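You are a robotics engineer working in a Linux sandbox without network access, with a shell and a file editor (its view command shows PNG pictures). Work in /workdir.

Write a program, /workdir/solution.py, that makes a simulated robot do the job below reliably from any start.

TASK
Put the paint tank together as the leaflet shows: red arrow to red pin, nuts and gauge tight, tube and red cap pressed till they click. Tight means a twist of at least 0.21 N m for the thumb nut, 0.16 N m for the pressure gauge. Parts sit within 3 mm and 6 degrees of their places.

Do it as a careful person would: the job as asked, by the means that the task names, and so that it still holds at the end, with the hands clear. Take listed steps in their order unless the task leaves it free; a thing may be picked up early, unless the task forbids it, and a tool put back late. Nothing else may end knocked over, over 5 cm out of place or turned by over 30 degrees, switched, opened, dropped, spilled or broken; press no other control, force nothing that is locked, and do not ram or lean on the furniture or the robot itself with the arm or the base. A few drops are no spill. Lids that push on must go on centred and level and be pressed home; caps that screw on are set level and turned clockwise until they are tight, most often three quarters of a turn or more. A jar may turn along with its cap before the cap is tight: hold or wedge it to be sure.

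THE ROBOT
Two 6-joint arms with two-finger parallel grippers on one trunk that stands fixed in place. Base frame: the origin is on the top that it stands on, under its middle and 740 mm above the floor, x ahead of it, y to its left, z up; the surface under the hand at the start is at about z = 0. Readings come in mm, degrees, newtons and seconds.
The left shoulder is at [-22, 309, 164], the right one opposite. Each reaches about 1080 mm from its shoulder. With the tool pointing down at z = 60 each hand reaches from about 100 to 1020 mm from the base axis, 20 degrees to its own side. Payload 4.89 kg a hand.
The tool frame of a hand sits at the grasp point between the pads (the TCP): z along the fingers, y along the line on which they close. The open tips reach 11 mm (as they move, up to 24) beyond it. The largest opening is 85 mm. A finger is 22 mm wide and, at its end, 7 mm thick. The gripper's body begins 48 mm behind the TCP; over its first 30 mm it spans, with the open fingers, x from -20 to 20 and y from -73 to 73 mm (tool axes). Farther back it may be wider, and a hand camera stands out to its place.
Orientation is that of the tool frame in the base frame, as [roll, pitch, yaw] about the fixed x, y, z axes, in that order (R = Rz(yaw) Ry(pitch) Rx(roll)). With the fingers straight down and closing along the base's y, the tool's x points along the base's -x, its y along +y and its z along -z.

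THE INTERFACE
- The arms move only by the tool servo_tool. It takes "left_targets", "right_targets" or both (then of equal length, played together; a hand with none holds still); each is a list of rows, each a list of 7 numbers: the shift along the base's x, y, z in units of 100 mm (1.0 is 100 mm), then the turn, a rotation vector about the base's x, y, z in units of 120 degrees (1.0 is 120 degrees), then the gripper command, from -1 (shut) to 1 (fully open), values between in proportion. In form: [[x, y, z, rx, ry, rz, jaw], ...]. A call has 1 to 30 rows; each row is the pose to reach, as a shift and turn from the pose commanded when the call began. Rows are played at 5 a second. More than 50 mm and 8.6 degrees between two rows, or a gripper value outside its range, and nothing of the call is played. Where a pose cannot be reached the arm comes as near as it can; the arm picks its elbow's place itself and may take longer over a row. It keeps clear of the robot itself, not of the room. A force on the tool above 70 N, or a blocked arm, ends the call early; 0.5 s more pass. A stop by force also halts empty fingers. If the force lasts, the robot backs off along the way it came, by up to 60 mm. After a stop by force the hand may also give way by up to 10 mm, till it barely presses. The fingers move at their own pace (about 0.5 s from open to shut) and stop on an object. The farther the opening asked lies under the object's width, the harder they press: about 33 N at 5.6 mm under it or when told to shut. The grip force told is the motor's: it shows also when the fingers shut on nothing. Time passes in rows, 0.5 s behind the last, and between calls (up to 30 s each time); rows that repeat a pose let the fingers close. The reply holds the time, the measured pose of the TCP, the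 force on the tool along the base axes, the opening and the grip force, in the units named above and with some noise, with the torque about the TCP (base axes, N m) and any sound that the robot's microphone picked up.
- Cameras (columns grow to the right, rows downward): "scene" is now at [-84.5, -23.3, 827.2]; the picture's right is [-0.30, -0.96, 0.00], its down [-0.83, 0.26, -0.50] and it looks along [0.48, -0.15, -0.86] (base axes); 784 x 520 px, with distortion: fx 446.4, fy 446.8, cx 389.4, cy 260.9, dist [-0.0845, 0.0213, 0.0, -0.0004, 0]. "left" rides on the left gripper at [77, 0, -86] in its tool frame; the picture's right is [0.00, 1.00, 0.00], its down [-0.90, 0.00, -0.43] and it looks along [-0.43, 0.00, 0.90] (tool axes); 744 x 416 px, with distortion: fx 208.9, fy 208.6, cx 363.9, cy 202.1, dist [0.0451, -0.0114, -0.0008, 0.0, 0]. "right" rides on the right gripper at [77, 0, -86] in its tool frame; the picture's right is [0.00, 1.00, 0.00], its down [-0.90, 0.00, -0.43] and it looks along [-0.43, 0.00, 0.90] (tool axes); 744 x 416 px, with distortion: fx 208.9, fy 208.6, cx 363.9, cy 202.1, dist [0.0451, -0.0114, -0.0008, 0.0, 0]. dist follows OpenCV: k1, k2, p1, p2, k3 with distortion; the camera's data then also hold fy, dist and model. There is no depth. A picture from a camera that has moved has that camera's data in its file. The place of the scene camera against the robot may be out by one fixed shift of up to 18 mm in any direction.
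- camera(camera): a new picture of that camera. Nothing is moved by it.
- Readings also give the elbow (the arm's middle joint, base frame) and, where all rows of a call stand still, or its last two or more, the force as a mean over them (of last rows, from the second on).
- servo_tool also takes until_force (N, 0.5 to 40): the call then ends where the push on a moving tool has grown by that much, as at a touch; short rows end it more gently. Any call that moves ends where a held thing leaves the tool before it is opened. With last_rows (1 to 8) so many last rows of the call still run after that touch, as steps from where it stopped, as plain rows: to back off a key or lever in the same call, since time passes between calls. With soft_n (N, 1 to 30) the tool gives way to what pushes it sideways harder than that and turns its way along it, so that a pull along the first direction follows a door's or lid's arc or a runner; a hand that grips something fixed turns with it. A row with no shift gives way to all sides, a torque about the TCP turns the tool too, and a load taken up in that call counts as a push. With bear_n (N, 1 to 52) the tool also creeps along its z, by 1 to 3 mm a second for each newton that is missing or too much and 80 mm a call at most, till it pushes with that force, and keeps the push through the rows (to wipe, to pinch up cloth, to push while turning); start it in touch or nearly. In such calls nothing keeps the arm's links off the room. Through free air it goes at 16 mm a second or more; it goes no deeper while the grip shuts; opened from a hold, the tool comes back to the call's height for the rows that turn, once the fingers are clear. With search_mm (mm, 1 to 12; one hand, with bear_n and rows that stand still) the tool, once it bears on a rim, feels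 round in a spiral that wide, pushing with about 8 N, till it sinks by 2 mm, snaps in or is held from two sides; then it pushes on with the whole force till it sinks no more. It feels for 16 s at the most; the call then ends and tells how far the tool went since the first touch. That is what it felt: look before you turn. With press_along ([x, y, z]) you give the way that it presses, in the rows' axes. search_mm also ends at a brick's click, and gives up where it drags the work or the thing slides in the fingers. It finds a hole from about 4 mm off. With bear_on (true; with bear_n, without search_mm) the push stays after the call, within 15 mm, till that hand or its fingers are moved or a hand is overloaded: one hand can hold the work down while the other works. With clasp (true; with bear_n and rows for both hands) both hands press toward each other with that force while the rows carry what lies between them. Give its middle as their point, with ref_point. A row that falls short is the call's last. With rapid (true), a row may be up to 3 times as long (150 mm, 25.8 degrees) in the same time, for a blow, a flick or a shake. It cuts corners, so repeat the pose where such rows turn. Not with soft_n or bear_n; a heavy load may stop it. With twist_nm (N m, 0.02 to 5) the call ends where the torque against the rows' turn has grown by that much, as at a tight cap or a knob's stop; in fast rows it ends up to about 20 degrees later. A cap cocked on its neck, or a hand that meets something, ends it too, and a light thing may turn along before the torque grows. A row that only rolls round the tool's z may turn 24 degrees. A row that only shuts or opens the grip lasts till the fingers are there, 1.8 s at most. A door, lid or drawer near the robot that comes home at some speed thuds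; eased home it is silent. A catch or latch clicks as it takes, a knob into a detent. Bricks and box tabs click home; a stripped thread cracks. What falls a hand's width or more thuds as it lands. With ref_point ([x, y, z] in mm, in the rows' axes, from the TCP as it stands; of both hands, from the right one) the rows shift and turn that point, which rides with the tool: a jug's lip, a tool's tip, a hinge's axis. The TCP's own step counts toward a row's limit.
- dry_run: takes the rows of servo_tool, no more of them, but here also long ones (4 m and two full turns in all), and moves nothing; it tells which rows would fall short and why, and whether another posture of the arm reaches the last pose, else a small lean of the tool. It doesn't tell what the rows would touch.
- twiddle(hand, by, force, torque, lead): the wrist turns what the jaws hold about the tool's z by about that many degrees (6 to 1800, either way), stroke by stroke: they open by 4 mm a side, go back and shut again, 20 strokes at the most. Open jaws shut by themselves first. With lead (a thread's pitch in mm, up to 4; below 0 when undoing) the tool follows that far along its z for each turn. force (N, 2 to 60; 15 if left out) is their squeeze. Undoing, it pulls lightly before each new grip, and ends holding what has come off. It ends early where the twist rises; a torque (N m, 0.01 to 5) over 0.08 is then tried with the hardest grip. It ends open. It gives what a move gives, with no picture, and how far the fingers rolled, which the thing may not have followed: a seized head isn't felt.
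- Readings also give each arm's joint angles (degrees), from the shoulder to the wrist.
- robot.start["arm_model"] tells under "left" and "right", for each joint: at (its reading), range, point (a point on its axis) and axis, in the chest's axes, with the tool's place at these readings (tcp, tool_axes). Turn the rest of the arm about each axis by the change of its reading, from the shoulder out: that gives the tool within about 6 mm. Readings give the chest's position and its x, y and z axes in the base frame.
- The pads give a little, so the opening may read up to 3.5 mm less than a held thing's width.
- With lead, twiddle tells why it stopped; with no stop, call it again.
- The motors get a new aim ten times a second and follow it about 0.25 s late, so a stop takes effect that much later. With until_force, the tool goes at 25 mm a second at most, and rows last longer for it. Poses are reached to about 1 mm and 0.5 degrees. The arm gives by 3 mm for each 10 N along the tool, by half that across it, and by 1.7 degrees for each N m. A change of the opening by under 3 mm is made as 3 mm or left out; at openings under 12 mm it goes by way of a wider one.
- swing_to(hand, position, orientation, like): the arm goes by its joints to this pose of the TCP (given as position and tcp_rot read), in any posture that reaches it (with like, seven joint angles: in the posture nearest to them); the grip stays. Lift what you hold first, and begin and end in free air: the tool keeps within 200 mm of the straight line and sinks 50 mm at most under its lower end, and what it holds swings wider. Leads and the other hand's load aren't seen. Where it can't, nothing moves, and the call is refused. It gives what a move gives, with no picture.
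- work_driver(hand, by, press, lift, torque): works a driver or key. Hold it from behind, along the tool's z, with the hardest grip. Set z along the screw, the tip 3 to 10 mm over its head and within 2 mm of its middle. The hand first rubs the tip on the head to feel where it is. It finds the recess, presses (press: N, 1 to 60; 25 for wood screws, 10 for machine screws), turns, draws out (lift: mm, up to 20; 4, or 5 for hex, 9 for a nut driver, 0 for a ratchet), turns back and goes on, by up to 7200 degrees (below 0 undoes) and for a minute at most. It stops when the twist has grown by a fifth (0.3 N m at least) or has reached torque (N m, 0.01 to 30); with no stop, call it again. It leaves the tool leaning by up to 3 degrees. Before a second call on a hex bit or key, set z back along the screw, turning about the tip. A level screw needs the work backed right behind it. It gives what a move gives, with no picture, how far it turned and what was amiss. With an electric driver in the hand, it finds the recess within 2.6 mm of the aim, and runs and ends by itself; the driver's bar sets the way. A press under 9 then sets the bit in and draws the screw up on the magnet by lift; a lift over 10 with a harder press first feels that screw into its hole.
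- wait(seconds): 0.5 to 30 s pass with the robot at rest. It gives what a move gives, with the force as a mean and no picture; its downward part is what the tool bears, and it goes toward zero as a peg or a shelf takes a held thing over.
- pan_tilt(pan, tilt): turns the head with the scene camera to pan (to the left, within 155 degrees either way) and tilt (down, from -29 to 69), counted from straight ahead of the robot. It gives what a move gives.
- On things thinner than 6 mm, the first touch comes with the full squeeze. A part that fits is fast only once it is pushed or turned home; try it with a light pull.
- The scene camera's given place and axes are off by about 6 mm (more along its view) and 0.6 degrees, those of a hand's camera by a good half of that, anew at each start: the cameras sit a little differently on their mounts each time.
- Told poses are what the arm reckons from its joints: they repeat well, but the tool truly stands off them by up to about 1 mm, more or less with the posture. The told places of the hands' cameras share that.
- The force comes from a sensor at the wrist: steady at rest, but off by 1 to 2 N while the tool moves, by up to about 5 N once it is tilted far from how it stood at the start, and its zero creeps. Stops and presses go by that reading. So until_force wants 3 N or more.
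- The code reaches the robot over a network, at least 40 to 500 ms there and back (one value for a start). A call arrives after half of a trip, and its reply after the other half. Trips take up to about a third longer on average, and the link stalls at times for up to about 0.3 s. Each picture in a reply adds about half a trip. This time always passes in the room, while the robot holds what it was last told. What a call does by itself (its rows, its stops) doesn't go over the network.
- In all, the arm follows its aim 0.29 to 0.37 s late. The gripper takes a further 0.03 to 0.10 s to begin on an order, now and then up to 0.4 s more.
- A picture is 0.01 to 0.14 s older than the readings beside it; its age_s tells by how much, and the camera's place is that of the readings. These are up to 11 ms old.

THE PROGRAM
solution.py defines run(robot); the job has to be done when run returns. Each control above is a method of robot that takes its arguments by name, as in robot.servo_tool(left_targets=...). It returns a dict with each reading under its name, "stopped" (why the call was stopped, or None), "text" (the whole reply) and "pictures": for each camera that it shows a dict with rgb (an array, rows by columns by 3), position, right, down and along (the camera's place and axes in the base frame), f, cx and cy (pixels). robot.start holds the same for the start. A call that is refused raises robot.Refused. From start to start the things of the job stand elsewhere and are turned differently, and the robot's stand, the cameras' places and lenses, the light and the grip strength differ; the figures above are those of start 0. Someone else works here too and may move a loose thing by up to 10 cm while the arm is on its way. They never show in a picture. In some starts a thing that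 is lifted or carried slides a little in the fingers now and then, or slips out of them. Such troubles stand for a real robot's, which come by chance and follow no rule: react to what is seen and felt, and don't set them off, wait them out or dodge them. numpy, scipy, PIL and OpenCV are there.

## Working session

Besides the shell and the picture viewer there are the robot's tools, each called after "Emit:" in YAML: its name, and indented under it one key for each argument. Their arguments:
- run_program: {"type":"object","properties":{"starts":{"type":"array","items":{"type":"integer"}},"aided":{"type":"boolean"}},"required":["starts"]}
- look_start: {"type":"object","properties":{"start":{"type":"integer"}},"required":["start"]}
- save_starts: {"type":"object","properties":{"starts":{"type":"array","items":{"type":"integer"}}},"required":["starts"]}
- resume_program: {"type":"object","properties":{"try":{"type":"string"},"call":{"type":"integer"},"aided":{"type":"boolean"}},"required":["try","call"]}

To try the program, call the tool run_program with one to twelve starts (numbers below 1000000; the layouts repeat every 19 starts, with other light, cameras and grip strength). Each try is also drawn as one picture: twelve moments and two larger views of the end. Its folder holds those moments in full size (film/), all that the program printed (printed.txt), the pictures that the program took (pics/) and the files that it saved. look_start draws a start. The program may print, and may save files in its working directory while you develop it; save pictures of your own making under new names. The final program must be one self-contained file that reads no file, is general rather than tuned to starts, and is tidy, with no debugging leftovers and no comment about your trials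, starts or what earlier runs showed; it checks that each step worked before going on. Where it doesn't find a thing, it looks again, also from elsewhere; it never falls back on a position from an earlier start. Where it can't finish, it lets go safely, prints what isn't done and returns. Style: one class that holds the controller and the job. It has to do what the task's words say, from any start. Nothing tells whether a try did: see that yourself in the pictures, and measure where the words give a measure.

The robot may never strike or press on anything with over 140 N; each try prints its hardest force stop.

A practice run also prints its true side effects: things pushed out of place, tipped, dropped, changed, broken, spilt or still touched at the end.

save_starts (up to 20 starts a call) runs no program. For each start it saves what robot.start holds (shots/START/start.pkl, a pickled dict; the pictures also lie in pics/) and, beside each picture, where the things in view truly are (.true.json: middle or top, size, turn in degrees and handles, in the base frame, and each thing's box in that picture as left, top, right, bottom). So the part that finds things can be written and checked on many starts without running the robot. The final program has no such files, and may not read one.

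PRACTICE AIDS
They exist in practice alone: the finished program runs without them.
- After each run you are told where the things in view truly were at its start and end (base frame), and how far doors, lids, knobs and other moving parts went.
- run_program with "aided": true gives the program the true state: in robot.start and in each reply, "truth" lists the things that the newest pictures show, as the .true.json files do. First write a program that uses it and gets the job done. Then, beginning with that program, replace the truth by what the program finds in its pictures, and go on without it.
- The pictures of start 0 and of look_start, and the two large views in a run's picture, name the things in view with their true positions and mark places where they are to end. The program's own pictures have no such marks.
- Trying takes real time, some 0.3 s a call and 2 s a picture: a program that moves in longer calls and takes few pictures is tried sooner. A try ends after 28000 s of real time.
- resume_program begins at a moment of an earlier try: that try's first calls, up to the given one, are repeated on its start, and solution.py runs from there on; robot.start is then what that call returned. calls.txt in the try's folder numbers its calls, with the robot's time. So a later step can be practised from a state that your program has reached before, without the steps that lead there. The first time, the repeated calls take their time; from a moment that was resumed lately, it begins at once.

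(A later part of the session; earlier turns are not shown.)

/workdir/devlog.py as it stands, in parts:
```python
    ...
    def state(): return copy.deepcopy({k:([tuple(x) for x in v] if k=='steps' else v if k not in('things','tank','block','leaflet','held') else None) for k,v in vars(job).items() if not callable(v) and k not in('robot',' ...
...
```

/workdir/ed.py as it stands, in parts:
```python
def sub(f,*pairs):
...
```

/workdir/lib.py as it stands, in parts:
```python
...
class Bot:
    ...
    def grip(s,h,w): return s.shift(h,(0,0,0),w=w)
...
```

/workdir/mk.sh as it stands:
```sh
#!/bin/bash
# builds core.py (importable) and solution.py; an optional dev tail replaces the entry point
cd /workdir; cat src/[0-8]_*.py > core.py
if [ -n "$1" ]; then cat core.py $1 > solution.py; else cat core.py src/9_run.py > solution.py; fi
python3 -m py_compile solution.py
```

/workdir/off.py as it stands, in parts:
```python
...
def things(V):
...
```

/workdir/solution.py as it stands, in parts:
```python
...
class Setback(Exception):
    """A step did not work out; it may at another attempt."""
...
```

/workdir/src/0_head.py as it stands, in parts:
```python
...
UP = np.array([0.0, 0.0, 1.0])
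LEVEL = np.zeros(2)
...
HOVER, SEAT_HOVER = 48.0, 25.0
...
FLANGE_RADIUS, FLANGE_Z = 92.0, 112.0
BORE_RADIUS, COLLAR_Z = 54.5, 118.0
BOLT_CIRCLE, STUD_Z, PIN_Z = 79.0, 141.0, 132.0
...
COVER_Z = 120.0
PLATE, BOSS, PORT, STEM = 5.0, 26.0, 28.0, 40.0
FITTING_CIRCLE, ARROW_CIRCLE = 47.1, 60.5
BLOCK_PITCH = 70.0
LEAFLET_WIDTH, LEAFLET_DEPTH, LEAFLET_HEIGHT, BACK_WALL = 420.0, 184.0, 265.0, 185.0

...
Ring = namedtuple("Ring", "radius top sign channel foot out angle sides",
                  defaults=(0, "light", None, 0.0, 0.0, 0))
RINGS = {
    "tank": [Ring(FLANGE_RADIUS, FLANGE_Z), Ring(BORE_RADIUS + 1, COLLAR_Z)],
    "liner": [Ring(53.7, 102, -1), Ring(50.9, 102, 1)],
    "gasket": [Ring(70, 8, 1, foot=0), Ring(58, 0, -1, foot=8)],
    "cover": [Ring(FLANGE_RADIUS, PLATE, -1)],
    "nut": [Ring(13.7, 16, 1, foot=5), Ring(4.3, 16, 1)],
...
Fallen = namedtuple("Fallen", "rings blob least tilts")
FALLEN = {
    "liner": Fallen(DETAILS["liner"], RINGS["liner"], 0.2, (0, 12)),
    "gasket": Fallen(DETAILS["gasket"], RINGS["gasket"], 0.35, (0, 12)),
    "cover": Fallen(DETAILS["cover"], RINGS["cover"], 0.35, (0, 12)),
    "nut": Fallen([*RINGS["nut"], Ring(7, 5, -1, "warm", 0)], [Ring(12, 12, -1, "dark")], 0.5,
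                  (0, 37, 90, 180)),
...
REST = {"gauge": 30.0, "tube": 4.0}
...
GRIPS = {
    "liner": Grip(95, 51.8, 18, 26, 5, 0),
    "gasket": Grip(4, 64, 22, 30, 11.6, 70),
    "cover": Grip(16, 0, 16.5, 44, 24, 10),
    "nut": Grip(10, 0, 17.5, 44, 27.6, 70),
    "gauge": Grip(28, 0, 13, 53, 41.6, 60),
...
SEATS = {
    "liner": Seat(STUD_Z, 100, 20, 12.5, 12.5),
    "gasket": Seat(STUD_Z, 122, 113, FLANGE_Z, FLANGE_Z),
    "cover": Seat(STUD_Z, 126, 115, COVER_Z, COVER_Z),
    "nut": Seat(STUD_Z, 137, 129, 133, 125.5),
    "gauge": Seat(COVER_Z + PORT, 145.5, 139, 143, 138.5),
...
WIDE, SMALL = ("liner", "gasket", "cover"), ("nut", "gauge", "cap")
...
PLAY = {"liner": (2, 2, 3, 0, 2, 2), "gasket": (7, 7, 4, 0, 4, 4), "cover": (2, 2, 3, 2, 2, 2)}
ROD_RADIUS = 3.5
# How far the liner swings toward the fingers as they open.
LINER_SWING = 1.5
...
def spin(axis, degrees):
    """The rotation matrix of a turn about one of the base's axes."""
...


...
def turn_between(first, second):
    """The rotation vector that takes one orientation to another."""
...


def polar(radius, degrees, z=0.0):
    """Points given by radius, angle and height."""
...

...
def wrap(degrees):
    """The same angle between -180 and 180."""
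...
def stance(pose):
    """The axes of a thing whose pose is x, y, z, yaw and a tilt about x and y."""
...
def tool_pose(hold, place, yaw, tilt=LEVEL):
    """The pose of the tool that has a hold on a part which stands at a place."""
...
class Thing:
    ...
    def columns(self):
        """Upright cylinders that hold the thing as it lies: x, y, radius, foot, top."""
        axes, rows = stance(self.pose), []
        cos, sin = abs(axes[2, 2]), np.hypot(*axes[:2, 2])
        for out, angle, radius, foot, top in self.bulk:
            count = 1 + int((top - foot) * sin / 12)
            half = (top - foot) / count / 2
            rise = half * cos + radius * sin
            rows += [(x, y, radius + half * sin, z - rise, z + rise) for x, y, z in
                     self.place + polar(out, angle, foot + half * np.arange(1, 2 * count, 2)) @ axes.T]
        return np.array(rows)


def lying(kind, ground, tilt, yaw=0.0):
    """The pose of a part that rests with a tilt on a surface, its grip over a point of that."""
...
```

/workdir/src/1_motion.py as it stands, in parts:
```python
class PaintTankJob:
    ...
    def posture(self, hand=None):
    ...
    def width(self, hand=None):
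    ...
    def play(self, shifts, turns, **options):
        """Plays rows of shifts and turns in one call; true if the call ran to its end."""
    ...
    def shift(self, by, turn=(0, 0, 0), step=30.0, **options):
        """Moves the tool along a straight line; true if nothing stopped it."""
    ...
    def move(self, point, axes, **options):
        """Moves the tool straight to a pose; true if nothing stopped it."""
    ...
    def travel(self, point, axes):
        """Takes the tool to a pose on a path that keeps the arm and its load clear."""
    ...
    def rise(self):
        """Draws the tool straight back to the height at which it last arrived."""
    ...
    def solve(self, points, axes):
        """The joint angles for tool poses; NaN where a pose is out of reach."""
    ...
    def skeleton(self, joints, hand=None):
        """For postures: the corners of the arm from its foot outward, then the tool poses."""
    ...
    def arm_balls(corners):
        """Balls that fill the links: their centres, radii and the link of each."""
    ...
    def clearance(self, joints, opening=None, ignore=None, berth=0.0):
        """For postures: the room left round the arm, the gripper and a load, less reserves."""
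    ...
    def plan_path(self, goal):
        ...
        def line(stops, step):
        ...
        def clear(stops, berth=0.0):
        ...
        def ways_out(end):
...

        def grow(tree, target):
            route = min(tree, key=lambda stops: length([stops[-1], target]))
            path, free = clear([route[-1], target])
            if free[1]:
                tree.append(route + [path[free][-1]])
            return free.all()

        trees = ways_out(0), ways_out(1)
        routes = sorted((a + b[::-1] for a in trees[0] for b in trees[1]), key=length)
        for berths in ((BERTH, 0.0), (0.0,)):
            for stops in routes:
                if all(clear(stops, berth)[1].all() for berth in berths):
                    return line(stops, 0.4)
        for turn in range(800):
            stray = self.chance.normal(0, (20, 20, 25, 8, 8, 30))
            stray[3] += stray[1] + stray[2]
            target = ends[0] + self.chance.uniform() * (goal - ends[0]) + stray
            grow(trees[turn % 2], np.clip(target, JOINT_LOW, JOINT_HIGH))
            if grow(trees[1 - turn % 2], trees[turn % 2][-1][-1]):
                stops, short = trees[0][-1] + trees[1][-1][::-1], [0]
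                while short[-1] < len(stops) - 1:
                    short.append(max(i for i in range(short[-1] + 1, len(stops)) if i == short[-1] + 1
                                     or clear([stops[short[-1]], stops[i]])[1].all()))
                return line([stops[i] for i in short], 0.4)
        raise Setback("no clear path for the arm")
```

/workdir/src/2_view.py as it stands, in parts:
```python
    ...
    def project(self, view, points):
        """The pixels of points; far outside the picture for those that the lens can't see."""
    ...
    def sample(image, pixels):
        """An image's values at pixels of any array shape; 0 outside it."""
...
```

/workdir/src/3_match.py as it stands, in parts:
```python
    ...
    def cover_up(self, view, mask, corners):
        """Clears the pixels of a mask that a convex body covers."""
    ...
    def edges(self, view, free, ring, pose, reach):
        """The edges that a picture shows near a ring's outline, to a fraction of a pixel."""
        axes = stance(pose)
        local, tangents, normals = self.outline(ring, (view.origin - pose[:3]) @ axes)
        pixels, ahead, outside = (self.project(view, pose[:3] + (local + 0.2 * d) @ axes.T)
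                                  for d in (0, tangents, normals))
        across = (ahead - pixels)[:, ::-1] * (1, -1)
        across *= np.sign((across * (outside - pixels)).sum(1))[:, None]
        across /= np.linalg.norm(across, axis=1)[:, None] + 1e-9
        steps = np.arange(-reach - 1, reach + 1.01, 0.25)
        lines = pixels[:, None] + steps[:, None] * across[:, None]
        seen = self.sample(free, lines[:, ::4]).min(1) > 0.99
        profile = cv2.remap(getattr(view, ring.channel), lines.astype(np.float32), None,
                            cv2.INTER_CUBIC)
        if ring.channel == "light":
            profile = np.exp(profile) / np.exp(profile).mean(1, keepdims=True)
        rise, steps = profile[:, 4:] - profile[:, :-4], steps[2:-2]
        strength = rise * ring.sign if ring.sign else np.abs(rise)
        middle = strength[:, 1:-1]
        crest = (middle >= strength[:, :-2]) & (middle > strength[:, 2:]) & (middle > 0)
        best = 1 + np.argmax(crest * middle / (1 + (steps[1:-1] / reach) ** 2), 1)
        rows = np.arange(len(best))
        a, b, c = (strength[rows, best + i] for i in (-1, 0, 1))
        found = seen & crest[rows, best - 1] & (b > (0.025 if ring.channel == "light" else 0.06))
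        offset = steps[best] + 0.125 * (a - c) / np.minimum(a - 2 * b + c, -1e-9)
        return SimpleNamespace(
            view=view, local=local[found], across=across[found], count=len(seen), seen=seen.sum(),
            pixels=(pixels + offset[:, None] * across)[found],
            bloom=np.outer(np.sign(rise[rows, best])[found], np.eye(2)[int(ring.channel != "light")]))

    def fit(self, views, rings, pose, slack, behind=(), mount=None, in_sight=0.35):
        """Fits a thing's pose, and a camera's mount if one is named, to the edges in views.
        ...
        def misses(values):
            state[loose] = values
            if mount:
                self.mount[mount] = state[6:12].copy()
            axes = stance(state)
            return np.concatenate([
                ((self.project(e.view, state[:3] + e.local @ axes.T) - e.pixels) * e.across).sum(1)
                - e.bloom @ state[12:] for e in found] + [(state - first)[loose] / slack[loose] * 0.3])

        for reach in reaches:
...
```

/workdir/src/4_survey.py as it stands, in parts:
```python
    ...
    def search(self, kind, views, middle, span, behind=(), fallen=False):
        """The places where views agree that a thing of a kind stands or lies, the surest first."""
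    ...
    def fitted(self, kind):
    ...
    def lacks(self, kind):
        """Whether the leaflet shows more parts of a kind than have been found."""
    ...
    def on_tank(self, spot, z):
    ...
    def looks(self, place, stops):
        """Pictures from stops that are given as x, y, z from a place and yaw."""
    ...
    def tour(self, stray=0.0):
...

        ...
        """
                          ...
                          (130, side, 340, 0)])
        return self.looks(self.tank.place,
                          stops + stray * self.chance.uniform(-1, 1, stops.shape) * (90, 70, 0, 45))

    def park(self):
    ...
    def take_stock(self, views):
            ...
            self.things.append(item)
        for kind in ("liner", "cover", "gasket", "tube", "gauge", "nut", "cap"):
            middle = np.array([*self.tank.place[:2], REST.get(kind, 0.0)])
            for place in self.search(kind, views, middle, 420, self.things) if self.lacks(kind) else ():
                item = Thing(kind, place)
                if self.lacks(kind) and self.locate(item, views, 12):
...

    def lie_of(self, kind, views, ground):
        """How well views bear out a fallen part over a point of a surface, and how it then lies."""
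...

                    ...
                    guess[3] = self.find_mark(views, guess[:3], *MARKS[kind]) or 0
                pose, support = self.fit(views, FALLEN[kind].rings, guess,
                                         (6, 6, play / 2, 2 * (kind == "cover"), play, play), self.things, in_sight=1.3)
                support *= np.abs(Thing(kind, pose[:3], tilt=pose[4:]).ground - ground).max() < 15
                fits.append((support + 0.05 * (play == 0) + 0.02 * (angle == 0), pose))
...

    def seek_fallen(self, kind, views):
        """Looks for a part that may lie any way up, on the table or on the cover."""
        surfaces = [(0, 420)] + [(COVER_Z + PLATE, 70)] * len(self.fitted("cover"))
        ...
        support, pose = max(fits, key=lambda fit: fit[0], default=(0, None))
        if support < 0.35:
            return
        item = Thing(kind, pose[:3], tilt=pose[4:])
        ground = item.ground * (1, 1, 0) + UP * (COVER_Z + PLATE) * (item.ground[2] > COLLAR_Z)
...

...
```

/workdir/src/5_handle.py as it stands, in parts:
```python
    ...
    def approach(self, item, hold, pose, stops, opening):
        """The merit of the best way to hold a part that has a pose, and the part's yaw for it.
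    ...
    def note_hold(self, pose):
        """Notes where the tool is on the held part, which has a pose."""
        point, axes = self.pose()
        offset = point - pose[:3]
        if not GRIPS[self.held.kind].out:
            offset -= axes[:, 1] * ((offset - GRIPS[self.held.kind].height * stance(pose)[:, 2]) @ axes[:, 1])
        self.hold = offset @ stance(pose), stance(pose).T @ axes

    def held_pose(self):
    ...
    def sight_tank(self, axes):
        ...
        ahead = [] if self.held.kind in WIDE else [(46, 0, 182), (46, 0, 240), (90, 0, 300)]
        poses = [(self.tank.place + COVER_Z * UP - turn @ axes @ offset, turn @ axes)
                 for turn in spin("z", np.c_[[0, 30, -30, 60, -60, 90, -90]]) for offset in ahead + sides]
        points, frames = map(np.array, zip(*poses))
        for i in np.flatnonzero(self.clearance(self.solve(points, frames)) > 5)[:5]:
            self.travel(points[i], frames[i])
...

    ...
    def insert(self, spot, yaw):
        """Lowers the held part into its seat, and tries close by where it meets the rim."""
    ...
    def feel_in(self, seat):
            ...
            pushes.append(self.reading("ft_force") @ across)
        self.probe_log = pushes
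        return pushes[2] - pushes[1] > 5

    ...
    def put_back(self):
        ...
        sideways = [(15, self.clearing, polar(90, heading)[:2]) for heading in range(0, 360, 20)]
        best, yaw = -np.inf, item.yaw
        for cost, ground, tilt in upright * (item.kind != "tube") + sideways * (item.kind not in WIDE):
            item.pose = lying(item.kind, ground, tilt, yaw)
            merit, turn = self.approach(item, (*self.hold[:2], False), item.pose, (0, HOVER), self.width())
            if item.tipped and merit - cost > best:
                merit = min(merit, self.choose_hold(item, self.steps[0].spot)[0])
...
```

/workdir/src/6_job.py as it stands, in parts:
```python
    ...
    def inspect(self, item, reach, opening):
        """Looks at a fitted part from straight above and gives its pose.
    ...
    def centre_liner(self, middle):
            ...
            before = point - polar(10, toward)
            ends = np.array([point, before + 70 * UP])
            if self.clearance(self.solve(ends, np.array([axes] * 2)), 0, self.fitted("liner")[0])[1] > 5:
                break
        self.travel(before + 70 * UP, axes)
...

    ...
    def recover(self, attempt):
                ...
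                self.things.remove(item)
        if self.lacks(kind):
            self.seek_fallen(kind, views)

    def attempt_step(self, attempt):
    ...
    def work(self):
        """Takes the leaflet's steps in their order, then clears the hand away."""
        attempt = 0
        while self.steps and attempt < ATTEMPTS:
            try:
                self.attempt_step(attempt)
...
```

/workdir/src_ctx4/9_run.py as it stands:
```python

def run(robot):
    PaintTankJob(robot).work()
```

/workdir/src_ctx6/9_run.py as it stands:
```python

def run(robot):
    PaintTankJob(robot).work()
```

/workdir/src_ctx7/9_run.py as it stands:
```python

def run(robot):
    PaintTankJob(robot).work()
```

```bash
cd /workdir && cp -r src src_ctx8 && ./mk.sh && awk 'length > 100 {print FILENAME": "FNR": "length}' solution.py | wc -l; awk 'length > 100 {print FNR": "length": "$0}' solution.py; python - <<'E'
import re,ast
s=open('solution.py').read()
t=ast.parse(s)
names=set()
for n in t.body:
    if isinstance(n,ast.Assign):
        for x in ast.walk(n.targets[0]):
            if isinstance(x,ast.Name): names.add(x.id)
    if isinstance(n,(ast.FunctionDef,ast.ClassDef)): names.add(n.name)
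    if isinstance(n,ast.ClassDef):
        for m in n.body:
            if isinstance(m,ast.FunctionDef): names.add(m.name)
    if isinstance(n,(ast.Import,ast.ImportFrom)):
        for a in n.names: names.add(a.asname or a.name)
print([n for n in names if len(re.findall(r'\b'+n+r'\b',s))<2])
E
python -m pyflakes solution.py 2>&1 | head; python -m pycodestyle --max-line-length=100 solution.py 2>&1 | head
```

```text
34
30: 101: # The further room that a path leaves round things where it can; where it can't, the arm goes slowly.
81: 102:     "gauge": Fallen([*RINGS["gauge"], Ring(4.5, 14, -1, "warm", 0)], [Ring(19, 20, -1, "dark")], 0.45,
83: 101:     "tube": Fallen([Ring(9, 140, -1, "warm", 122), Ring(3.5, 120, foot=0)], [Ring(9, 9, -1, "warm")],
98: 101:     "cover": [(0, 0, FLANGE_RADIUS, 0, PLATE), (0, 0, 12, 0, BOSS), (FITTING_CIRCLE, 90, 9, 0, PORT),
254: 103:                      self.place + polar(out, angle, foot + half * np.arange(1, 2 * count, 2)) @ axes.T]
358: 102:             if not self.play(points[rows] - points[start], turn_between(frames[start], frames[rows])):
367: 102:         self.shift(self.way_out / self.way_out[2] * max(self.clear_z - self.pose()[0][2], 0), step=12)
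572: 102:                     short.append(max(i for i in range(short[-1] + 1, len(stops)) if i == short[-1] + 1
629: 101:             centres, radii, owners = self.arm_balls(self.skeleton(self.posture(hand)[None], hand)[0])
688: 102:             field, outward = (ring.sign * field, outward) if ring.sign else (field ** 2, outward ** 2)
705: 103:                     self.cover_up(view, free, np.vstack([rim + max(foot, level) * UP, rim + top * UP]))
732: 105:             return centre + polar(ring.radius, angles, ring.top), polar(1, angles + 90), polar(1, angles)
772: 102:             bloom=np.outer(np.sign(rise[rows, best])[found], np.eye(2)[int(ring.channel != "light")]))
796: 103:                 - e.bloom @ state[12:] for e in found] + [(state - first)[loose] / slack[loose] * 0.3])
867: 103:         near = (np.abs(wrap(angles - angles[np.argmax(redness)])) < 16) & (redness > redness.max() / 2)
962: 102:         stops = np.array([(45, 0, 260, 0), (100, 150, 340, 0), (0, 25, 400, 90), (-60, 230, 340, 180),
1000: 102:         guesses = [(*self.on_tank(item.spot, z), self.tank.yaw, 0, 0) for z in {seat.rest, seat.home}]
1003: 102:                         for place in self.search("gasket", views, self.on_tank(item.spot, z), 40)[:1]]
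1016: 104:             for place in self.search(kind, views, middle, 420, self.things) if self.lacks(kind) else ():
1027: 104:             shown = self.sample(free, self.project(view, ground + polar(12, np.arange(0, 360, 45), 12)))
1038: 120:                                          (6, 6, play / 2, 2 * (kind == "cover"), play, play), self.things, in_sight=1.3)
1054: 102:         close = self.looks(ground, [(0, 0, 110 + 90 * (kind in WIDE), yaw) for yaw in (0, 110, -110)])
1094: 101:         A hold is the tool's pose in the part's frame, and whether the tool comes along its own axis.
1105: 107:             point = (grip.out, 0, grip.height) + up * max(corner + 2 - height, 0) - grip.depth * axes[:, 2]
1204: 110:             offset -= axes[:, 1] * ((offset - GRIPS[self.held.kind].height * stance(pose)[:, 2]) @ axes[:, 1])
1264: 106:                  for turn in spin("z", np.c_[[0, 30, -30, 60, -60, 90, -90]]) for offset in ahead + sides]
1288: 102:         self.travel(*tool_pose(self.hold, self.on_tank(spot, SEATS[item.kind].rim + SEAT_HOVER), yaw))
1300: 107:             self.move(*tool_pose(self.hold, aim + nudge + UP * (seat.rim + 4), yaw), step=5, until_force=4)
1339: 103:         for cost, ground, tilt in upright * (item.kind != "tube") + sideways * (item.kind not in WIDE):
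1341: 107:             merit, turn = self.approach(item, (*self.hold[:2], False), item.pose, (0, HOVER), self.width())
1399: 105:             if self.clearance(self.solve(ends, np.array([axes] * 2)), 0, self.fitted("liner")[0])[1] > 5:
1434: 103:         if self.inspect(item, grip.height + grip.depth, grip.opening)[2] > (seat.home + seat.rest) / 2:
1466: 102:         item.spot, item.pose = spot, np.r_[self.on_tank(spot, SEATS[kind].rest), self.tank.yaw, LEVEL]
1481: 106:         """Gets the hand clear and looks at everything anew; a part from the block stays in it a while."""
[]
python3.13: No module named pyflakes
python3.13: No module named pycodestyle
```

```bash
cd /workdir && cat ed.py && cat > /tmp/tidy.py <<'E'
import sys; sys.path.insert(0,'/workdir')
from ed import sub
sub('0_head.py',
("# The further room that a path leaves round things where it can; where it can't, the arm goes slowly.",
 "# The further room that a path leaves round things; where there is less, the arm goes slowly."),
('''    "gauge": Fallen([*RINGS["gauge"], Ring(4.5, 14, -1, "warm", 0)], [Ring(19, 20, -1, "dark")], 0.45,
                    (0, 49, 90, 180)),
    "tube": Fallen([Ring(9, 140, -1, "warm", 122), Ring(3.5, 120, foot=0)], [Ring(9, 9, -1, "warm")],
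                   0.5, (88,)),''',
'''    "gauge": Fallen([*RINGS["gauge"], Ring(4.5, 14, -1, "warm", 0)], [Ring(19, 20, -1, "dark")],
                    0.45, (0, 49, 90, 180)),
    "tube": Fallen([Ring(9, 140, -1, "warm", 122), Ring(ROD_RADIUS, 120, foot=0)],
                   [Ring(9, 9, -1, "warm")], 0.5, (88,)),'''),
("ROD_RADIUS = 3.5\n",""),
("BLOCK_PITCH = 70.0\n","BLOCK_PITCH, ROD_RADIUS = 70.0, 3.5\n"),
('''    "cover": [(0, 0, FLANGE_RADIUS, 0, PLATE), (0, 0, 12, 0, BOSS), (FITTING_CIRCLE, 90, 9, 0, PORT),
              (FITTING_CIRCLE, -90, 14, 0, 30), (FITTING_CIRCLE, -90, 5, 0, STEM),
              (69, -90, 8, 0, 24)],''',
'''    "cover": [(0, 0, FLANGE_RADIUS, 0, PLATE), (0, 0, 12, 0, BOSS),
              (FITTING_CIRCLE, 90, 9, 0, PORT), (FITTING_CIRCLE, -90, 14, 0, 30),
              (FITTING_CIRCLE, -90, 5, 0, STEM), (69, -90, 8, 0, 24)],'''),
('''            rows += [(x, y, radius + half * sin, z - rise, z + rise) for x, y, z in
                     self.place + polar(out, angle, foot + half * np.arange(1, 2 * count, 2)) @ axes.T]
''','''            middles = polar(out, angle, foot + half * np.arange(1, 2 * count, 2))
            rows += [(x, y, radius + half * sin, z - rise, z + rise)
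                     for x, y, z in self.place + middles @ axes.T]
'''))
sub('1_motion.py',
('''            if not self.play(points[rows] - points[start], turn_between(frames[start], frames[rows])):
''','''            turns = turn_between(frames[start], frames[rows])
            if not self.play(points[rows] - points[start], turns):
'''),
('''        self.shift(self.way_out / self.way_out[2] * max(self.clear_z - self.pose()[0][2], 0), step=12)
''','''        height = max(self.clear_z - self.pose()[0][2], 0)
        self.shift(self.way_out / self.way_out[2] * height, step=12)
'''),
('''                stops, short = trees[0][-1] + trees[1][-1][::-1], [0]
                while short[-1] < len(stops) - 1:
                    short.append(max(i for i in range(short[-1] + 1, len(stops)) if i == short[-1] + 1
                                     or clear([stops[short[-1]], stops[i]])[1].all()))
                return line([stops[i] for i in short], 0.4)
''','''                return line(shortened(trees[0][-1] + trees[1][-1][::-1]), 0.4)
'''),
('''        trees = ways_out(0), ways_out(1)
''','''        def shortened(stops):
            if len(stops) < 3:
                return stops
            farthest = max(i for i in range(1, len(stops))
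                           if i == 1 or clear([stops[0], stops[i]])[1].all())
            return [stops[0], *shortened(stops[farthest:])]

        trees = ways_out(0), ways_out(1)
'''))
sub('2_view.py',
('''            centres, radii, owners = self.arm_balls(self.skeleton(self.posture(hand)[None], hand)[0])
''','''            corners = self.skeleton(self.posture(hand)[None], hand)[0]
            centres, radii, owners = self.arm_balls(corners)
'''))
sub('3_match.py',
('''            field, outward = (ring.sign * field, outward) if ring.sign else (field ** 2, outward ** 2)
            score = score + fftconvolve(field, band * outward.conj(), "same").real
''','''            field, outward = (ring.sign * field, outward) if ring.sign else (field**2, outward**2)
            score = score + fftconvolve(field, band * outward.conj(), "same").real
'''),
('''                    self.cover_up(view, free, np.vstack([rim + max(foot, level) * UP, rim + top * UP]))
''','''                    ends = [rim + z * UP for z in (max(foot, level), top)]
                    self.cover_up(view, free, np.vstack(ends))
'''),
('''            return centre + polar(ring.radius, angles, ring.top), polar(1, angles + 90), polar(1, angles)
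''','''            points = polar(ring.radius, angles, ring.top)
            return centre + points, polar(1, angles + 90), polar(1, angles)
'''),
('''        return SimpleNamespace(
            view=view, local=local[found], across=across[found], count=len(seen), seen=seen.sum(),
            pixels=(pixels + offset[:, None] * across)[found],
            bloom=np.outer(np.sign(rise[rows, best])[found], np.eye(2)[int(ring.channel != "light")]))
''','''        channel = (1, 0) if ring.channel == "light" else (0, 1)
        return SimpleNamespace(
            view=view, local=local[found], across=across[found], count=len(seen), seen=seen.sum(),
            pixels=(pixels + offset[:, None] * across)[found],
            bloom=np.outer(np.sign(rise[rows, best])[found], channel))
'''),
('''            axes = stance(state)
            return np.concatenate([
                ((self.project(e.view, state[:3] + e.local @ axes.T) - e.pixels) * e.across).sum(1)
                - e.bloom @ state[12:] for e in found] + [(state - first)[loose] / slack[loose] * 0.3])
''','''            axes, strain = stance(state), (state - first)[loose] / slack[loose] * 0.3
            return np.concatenate([
                ((self.project(e.view, state[:3] + e.local @ axes.T) - e.pixels) * e.across).sum(1)
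                - e.bloom @ state[12:] for e in found] + [strain])
'''))
sub('4_survey.py',
('''        near = (np.abs(wrap(angles - angles[np.argmax(redness)])) < 16) & (redness > redness.max() / 2)
''','''        near = np.abs(wrap(angles - angles[np.argmax(redness)])) < 16
        near &= redness > redness.max() / 2
'''),
('''        stops = np.array([(45, 0, 260, 0), (100, 150, 340, 0), (0, 25, 400, 90), (-60, 230, 340, 180),
                          (-45, 0, 260, 180), (0, side, 340, 180), (0, -25, 400, -90),
                          (130, side, 340, 0)])
''','''        stops = np.array([(45, 0, 260, 0), (100, 150, 340, 0), (0, 25, 400, 90),
                          (-60, 230, 340, 180), (-45, 0, 260, 180), (0, side, 340, 180),
                          (0, -25, 400, -90), (130, side, 340, 0)])
'''),
('''        guesses = [(*self.on_tank(item.spot, z), self.tank.yaw, 0, 0) for z in {seat.rest, seat.home}]
        if item.kind == "gasket":
            guesses += [(*place, 0, 0, 0) for z in (COLLAR_Z, PIN_Z)
                        for place in self.search("gasket", views, self.on_tank(item.spot, z), 40)[:1]]
''','''        guesses = [(*self.on_tank(item.spot, z), self.tank.yaw, 0, 0)
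                   for z in {seat.rest, seat.home}]
        for z in (COLLAR_Z, PIN_Z) if item.kind == "gasket" else ():
            places = self.search("gasket", views, self.on_tank(item.spot, z), 40)
            guesses += [(*place, 0, 0, 0) for place in places[:1]]
'''),
('''        for kind in ("liner", "cover", "gasket", "tube", "gauge", "nut", "cap"):
            middle = np.array([*self.tank.place[:2], REST.get(kind, 0.0)])
            for place in self.search(kind, views, middle, 420, self.things) if self.lacks(kind) else ():
''','''        for kind in filter(self.lacks, ("liner", "cover", "gasket", "tube", "gauge", "nut", "cap")):
            middle = np.array([*self.tank.place[:2], REST.get(kind, 0.0)])
            for place in self.search(kind, views, middle, 420, self.things):
'''),
('''            shown = self.sample(free, self.project(view, ground + polar(12, np.arange(0, 360, 45), 12)))
            return shown.mean() / np.linalg.norm(view.origin - ground)
''','''            pixels = self.project(view, ground + polar(12, np.arange(0, 360, 45), 12))
            return self.sample(free, pixels).mean() / np.linalg.norm(view.origin - ground)
'''),
('''                pose, support = self.fit(views, FALLEN[kind].rings, guess,
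                                         (6, 6, play / 2, 2 * (kind == "cover"), play, play), self.things, in_sight=1.3)
''','''                slack = (6, 6, play / 2, 2 * (kind == "cover"), play, play)
                pose, support = self.fit(views, FALLEN[kind].rings, guess, slack, self.things,
                                         in_sight=1.3)
'''),
('''        """Looks for a part that may lie any way up, on the table or on the cover."""''',
 '''        """Looks for a part that may lie any way up, on the table or the cover; true if found."""'''),
('''        if support < 0.35:
            return
''','''        if support < 0.35:
            return False
'''),
('''        close = self.looks(ground, [(0, 0, 110 + 90 * (kind in WIDE), yaw) for yaw in (0, 110, -110)])
        support, item.pose = self.lie_of(kind, close or views, ground)
        if support > 0.45:
            item.rings = FALLEN[kind].rings if item.tipped else item.rings
            self.things.append(item)
''','''        height = 200 if kind in WIDE else 110
        close = self.looks(ground, [(0, 0, height, yaw) for yaw in (0, 110, -110)])
        support, item.pose = self.lie_of(kind, close + views, ground)
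        if support > 0.45:
            item.rings = FALLEN[kind].rings if item.tipped else item.rings
            self.things.append(item)
        return item in self.things
'''))
sub('5_handle.py',
("A hold is the tool's pose in the part's frame, and whether the tool comes along its own axis.",
 "A hold is the tool's pose in the part's frame, and whether it comes along its own axis."),
('''            point = (grip.out, 0, grip.height) + up * max(corner + 2 - height, 0) - grip.depth * axes[:, 2]
''','''            point = (grip.out, 0, grip.height) - grip.depth * axes[:, 2]
            point += up * max(corner + 2 - height, 0)
'''),
('''        point, axes = self.pose()
        offset = point - pose[:3]
        if not GRIPS[self.held.kind].out:
            offset -= axes[:, 1] * ((offset - GRIPS[self.held.kind].height * stance(pose)[:, 2]) @ axes[:, 1])
        self.hold = offset @ stance(pose), stance(pose).T @ axes
''','''        (point, axes), grip, own = self.pose(), GRIPS[self.held.kind], stance(pose)
        offset = point - pose[:3]
        if not grip.out:
            offset -= axes[:, 1] * ((offset - grip.height * own[:, 2]) @ axes[:, 1])
        self.hold = offset @ own, own.T @ axes
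'''),
('''        poses = [(self.tank.place + COVER_Z * UP - turn @ axes @ offset, turn @ axes)
                 for turn in spin("z", np.c_[[0, 30, -30, 60, -60, 90, -90]]) for offset in ahead + sides]
''','''        poses = [(self.tank.place + COVER_Z * UP - turn @ axes @ offset, turn @ axes)
                 for turn in spin("z", np.c_[[0, 30, -30, 60, -60, 90, -90]])
                 for offset in ahead + sides]
'''),
('''        self.travel(*tool_pose(self.hold, self.on_tank(spot, SEATS[item.kind].rim + SEAT_HOVER), yaw))
''','''        above = self.on_tank(spot, SEATS[item.kind].rim + SEAT_HOVER)
        self.travel(*tool_pose(self.hold, above, yaw))
'''),
('''            self.move(*tool_pose(self.hold, aim + nudge + UP * (seat.rim + 4), yaw), step=5, until_force=4)
            point, axes''','''            point, axes = tool_pose(self.hold, aim + nudge + UP * (seat.rim + 4), yaw)
            self.move(point, axes, step=5, until_force=4)
            point, axes'''),
("        self.probe_log = pushes\n",""),
('''        best, yaw = -np.inf, item.yaw
        for cost, ground, tilt in upright * (item.kind != "tube") + sideways * (item.kind not in WIDE):
            item.pose = lying(item.kind, ground, tilt, yaw)
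            merit, turn = self.approach(item, (*self.hold[:2], False), item.pose, (0, HOVER), self.width())
''','''        options = upright * (item.kind != "tube") + sideways * (item.kind not in WIDE)
        best, yaw, hold = -np.inf, item.yaw, (*self.hold[:2], False)
        for cost, ground, tilt in options:
            item.pose = lying(item.kind, ground, tilt, yaw)
            merit, turn = self.approach(item, hold, item.pose, (0, HOVER), self.width())
'''))
sub('6_job.py',
('''            ends = np.array([point, before + 70 * UP])
            if self.clearance(self.solve(ends, np.array([axes] * 2)), 0, self.fitted("liner")[0])[1] > 5:
''','''            posture = self.solve((before + 70 * UP)[None], axes[None])
            if self.clearance(posture, 0, self.fitted("liner")[0])[0] > 5:
'''),
('''        if self.inspect(item, grip.height + grip.depth, grip.opening)[2] > (seat.home + seat.rest) / 2:
''','''        pose = self.inspect(item, grip.height + grip.depth, grip.opening)
        if pose[2] > (seat.home + seat.rest) / 2:
'''),
('''        item.spot, item.pose = spot, np.r_[self.on_tank(spot, SEATS[kind].rest), self.tank.yaw, LEVEL]
''','''        item.spot = spot
        item.pose = np.r_[self.on_tank(spot, SEATS[kind].rest), self.tank.yaw, LEVEL]
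'''),
('''"""Gets the hand clear and looks at everything anew; a part from the block stays in it a while."""''',
 '''"""Gets the hand clear and looks at everything anew, unless it keeps its part a while."""'''),
('''        if self.lacks(kind):
            self.seek_fallen(kind, views)
''','''        while self.lacks(kind):
            if not self.seek_fallen(kind, views):
                break
'''))
E
python /tmp/tidy.py && ./mk.sh && awk 'length > 100 {print FNR": "length": "$0}' solution.py; python smoke.py; tail -8 solution.py; grep -n -B3 "# -------" solution.py | cut -c1-80
```

```text
def sub(f,*pairs):
    f='/workdir/src/'+f; s=open(f).read()
    for a,b in pairs:
        assert a in s,(f,a)
        s=s.replace(a,b)
    open(f,'w').write(s)
def cut(f,a,b,new):
    f='/workdir/src/'+f; s=open(f).read(); i=s.index(a); j=s.index(b,i) if b else len(s); open(f,'w').write(s[:i]+new+s[j:])
smoke ok
        for action in (self.rise, self.put_back, self.park) if self.tank else ():
            try:
                action()
            except Setback as trouble:
                print(f"setback: {trouble}")

def run(robot):
    PaintTankJob(robot).work()
285-        self.chance = np.random.default_rng(0)
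286-        self.steps = list(STEPS)
287-
288:    # ------------------------------------------------------------------ rea
--
368-        height = max(self.clear_z - self.pose()[0][2], 0)
369-        self.shift(self.way_out / self.way_out[2] * height, step=12)
370-
371:    # ------------------------------------------------------------------ the
--
579-                return line(shortened(trees[0][-1] + trees[1][-1][::-1]), 0.
580-        raise Setback("no clear path for the arm")
581-
582:    # ------------------------------------------------------------------ pic
--
657-        """An image's values at pixels of any array shape; 0 outside it."""
658-        return map_coordinates(image, [pixels[..., 1], pixels[..., 0]], orde
659-
660:    # ------------------------------------------------------------------ fin
--
814-        least = in_sight * sum(e.count for e in found) / np.sqrt(len(views))
815-        return state[:6], near / max(sum(e.seen for e in found), least)
816-
817:    # ------------------------------------------------------------------ fin
--
1099-        self.leaflet = self.find_leaflet(views) or self.leaflet
1100-        self.take_stock(views)
1101-
1102:    # ------------------------------------------------------------------ ha
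--
1365-        self.move(point, axes, step=3, until_force=4)
1366-        self.held_pose()
1367-        self.release()
1368:    # ------------------------------------------------------------------ th
```

```bash
cd /workdir && python - <<'E'
from ed import sub
open('src/5_handle.py','a').write('\n')
s=open('src/9_run.py').read(); open('src/9_run.py','w').write('\n'+s)
sub('4_survey.py',
('''        return self.looks(self.tank.place,
                          stops + stray * self.chance.uniform(-1, 1, stops.shape) * (90, 70, 0, 45))
''','''        scatter = stray * self.chance.uniform(-1, 1, stops.shape) * (90, 70, 0, 45)
        views = self.looks(self.tank.place, stops + scatter)
        if not views:
            raise Setback("the arm gets no view of the top")
        return views
'''))
sub('6_job.py',
('''            except Setback as trouble:
                print(f"setback: {trouble}")
                self.shunned''','''            except (Setback, ValueError) as trouble:
                print(f"setback: {trouble}")
                self.shunned'''),
('''        """Takes the leaflet's steps in their order, then clears the hand away."""''',
'''        """Takes the leaflet's steps in their order, then clears the hand away.

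        A fit that finds no solution raises a ValueError, which counts as a setback.
        """'''))
E
./mk.sh && python smoke.py && tail -12 solution.py && sed -n 1365,1376p solution.py && (OMP_NUM_THREADS=1 timeout 560 python fake.py 0 1 2 3 4 5 6 7 8 9 > /tmp/f1.txt 2>&1 & OMP_NUM_THREADS=1 timeout 560 python fake.py 10 11 12 13 14 15 16 17 18 > /tmp/f2.txt 2>&1; wait; cut -c1-200 /tmp/f1.txt /tmp/f2.txt)
```

```text
smoke ok
                attempt += 1
        if self.steps:
            print("not done:", ", ".join(f"{step.kind} ({step.finish})" for step in self.steps))
        for action in (self.rise, self.put_back, self.park) if self.tank else ():
            try:
                action()
            except Setback as trouble:
                print(f"setback: {trouble}")


def run(robot):
    PaintTankJob(robot).work()
            if merit - cost > best:
                best, (point, axes) = merit - cost, tool_pose(self.hold, item.place, turn, tilt)
        self.travel(point + HOVER * UP, axes)
        self.move(point, axes, step=3, until_force=4)
        self.held_pose()
        self.release()

    # ------------------------------------------------------------------ the steps

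    def inspect(self, item, reach, opening):
        """Looks at a fitted part from straight above and gives its pose.

 0 views 8 lin 7/-0 gas 7/-0 cov 7/+0 nut 6/-10 nut 7/+0 nut 7/-0 nut 6/-0 gau 5/-15 tub 3/+25 cap 5/-30  rows 1926 cpu 41
 1 views 8 lin 7/-0 gas 7/-0 cov 7/-0 nut 6/+5 nut 6/-0 nut 5/+10 nut 5/+15 gau 4/-25 tub 3/+30 cap 4/-30  rows 1962 cpu 60
 2 views 8 lin 6/-0 gas 7/+0 cov 7/-0 nut 7/-0 nut 6/+0 nut 5/+5 nut 5/+5 gau 6/+5 tub 5/-15 cap 4/-30  rows 1924 cpu 41
 3 views 8 lin 7/-0 gas 7/-0 cov 7/-0 nut 6/-10 nut 7/-0 nut 7/+0 nut 6/+0 gau 5/-15 tub 3/+25 cap 6/-10  rows 1938 cpu 37
 4 views 8 lin 7/-0 gas 6/-10 cov 7/-0 nut 6/-10 nut 6/-0 nut 6/-0 nut 6/-0 gau 5/-20 tub 3/+25 cap -19/+30![ 428 -538]  rows 1951 cpu 46
 5 views 8 lin 6/+0 gas 2/-60 cov 7/+0 nut 7/-0 nut 7/-0 nut 7/-0 nut 6/-0 gau 4/-30 tub 5/-10 cap 6/-5  rows 1910 cpu 43
 6 views 8 lin 6/+0 gas 4/-40 cov 7/-0 nut 6/-10 nut 7/-0 nut 6/-10 nut 5/-30 gau 4/-35 tub 6/+5 cap 5/+5  rows 1927 cpu 53
 7 views 8 lin 7/-0 gas 6/-5 cov 7/-0 nut 6/-10 nut 7/-0 nut 7/+0 nut 6/-0 gau 5/-20 tub 4/+20 cap 6/-10  rows 1891 cpu 41
 8 views 8 lin 6/+0 gas 3/-50 cov 7/-0 nut 7/-0 nut 7/-0 nut 7/-5 nut 6/+5 gau 6/-5 tub 6/+0 cap 7/-0  rows 1843 cpu 48
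 9 views 8 lin 7/-0 gas 7/-0 cov 7/-0 nut 6/-10 nut 7/-0 nut 6/+0 nut 6/+5 gau 5/-15 tub 4/+20 cap 4/-35  rows 1938 cpu 47
10 views 8 lin 7/-0 gas 6/-10 cov 7/+0 nut 6/-10 nut 7/-0 nut 6/+0 nut 6/-15 gau 4/-25 tub 3/+25 cap 4/-40  rows 1987 cpu 47
11 views 8 lin 6/+0 gas 5/-30 cov 7/+0 nut 6/-10 nut 6/+5 nut 5/-25 nut 5/-25 gau 6/-0 tub 6/+0 cap 5/-25  rows 1871 cpu 54
12 views 8 lin 7/+0 gas 6/-10 cov 7/-0 nut 6/-10 nut 7/-0 nut 7/-0 nut 7/-5 gau 4/-30 tub 3/+25 cap 4/-40  rows 1903 cpu 42
13 views 8 lin 6/+0 gas 6/+0 cov 7/-0 nut 7/+0 nut 7/-0 nut 6/-0 nut -2/-70![ 192 -411] gau -24/-40![ 338 -686] tub 4/-15 cap -17/-70![ 111 -614]  rows 1992 cpu 67
14 views 8 lin 6/-0 gas 5/-30 cov 7/+0 nut 7/-0 nut 7/+0 nut 6/-10 nut 1/-65![ 193 -379] gau 4/-30 tub 6/-10 cap 6/-0  rows 1888 cpu 50
15 views 8 lin 6/+0 gas 5/-25 cov 7/-0 nut 6/-10 nut 5/-25 nut 5/+10 nut -4/-70![ 202 -482] gau 4/-25 tub 6/+5 cap 5/-10  rows 1983 cpu 67
16 views 8 lin 7/+0 gas 6/-15 cov 7/-0 nut 6/-10 nut 6/-0 nut 6/+5 nut 5/-15 gau 5/-20 tub 4/+20 cap -16/-25![ 632 -478]  rows 1956 cpu 65
17 views 8 lin 7/+0 gas 7/+0 cov 7/-0 nut 6/-10 nut 7/+0 nut 7/-0 nut 6/-0 gau 5/-20 tub 4/+20 cap 5/-25  rows 1904 cpu 41
18 views 8 lin 7/-0 gas 6/-5 cov 7/-0 nut 6/-10 nut 7/-0 nut 6/-0 nut 6/-5 gau 5/-15 tub 5/-15 cap 4/-35  rows 1930 cpu 37
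```

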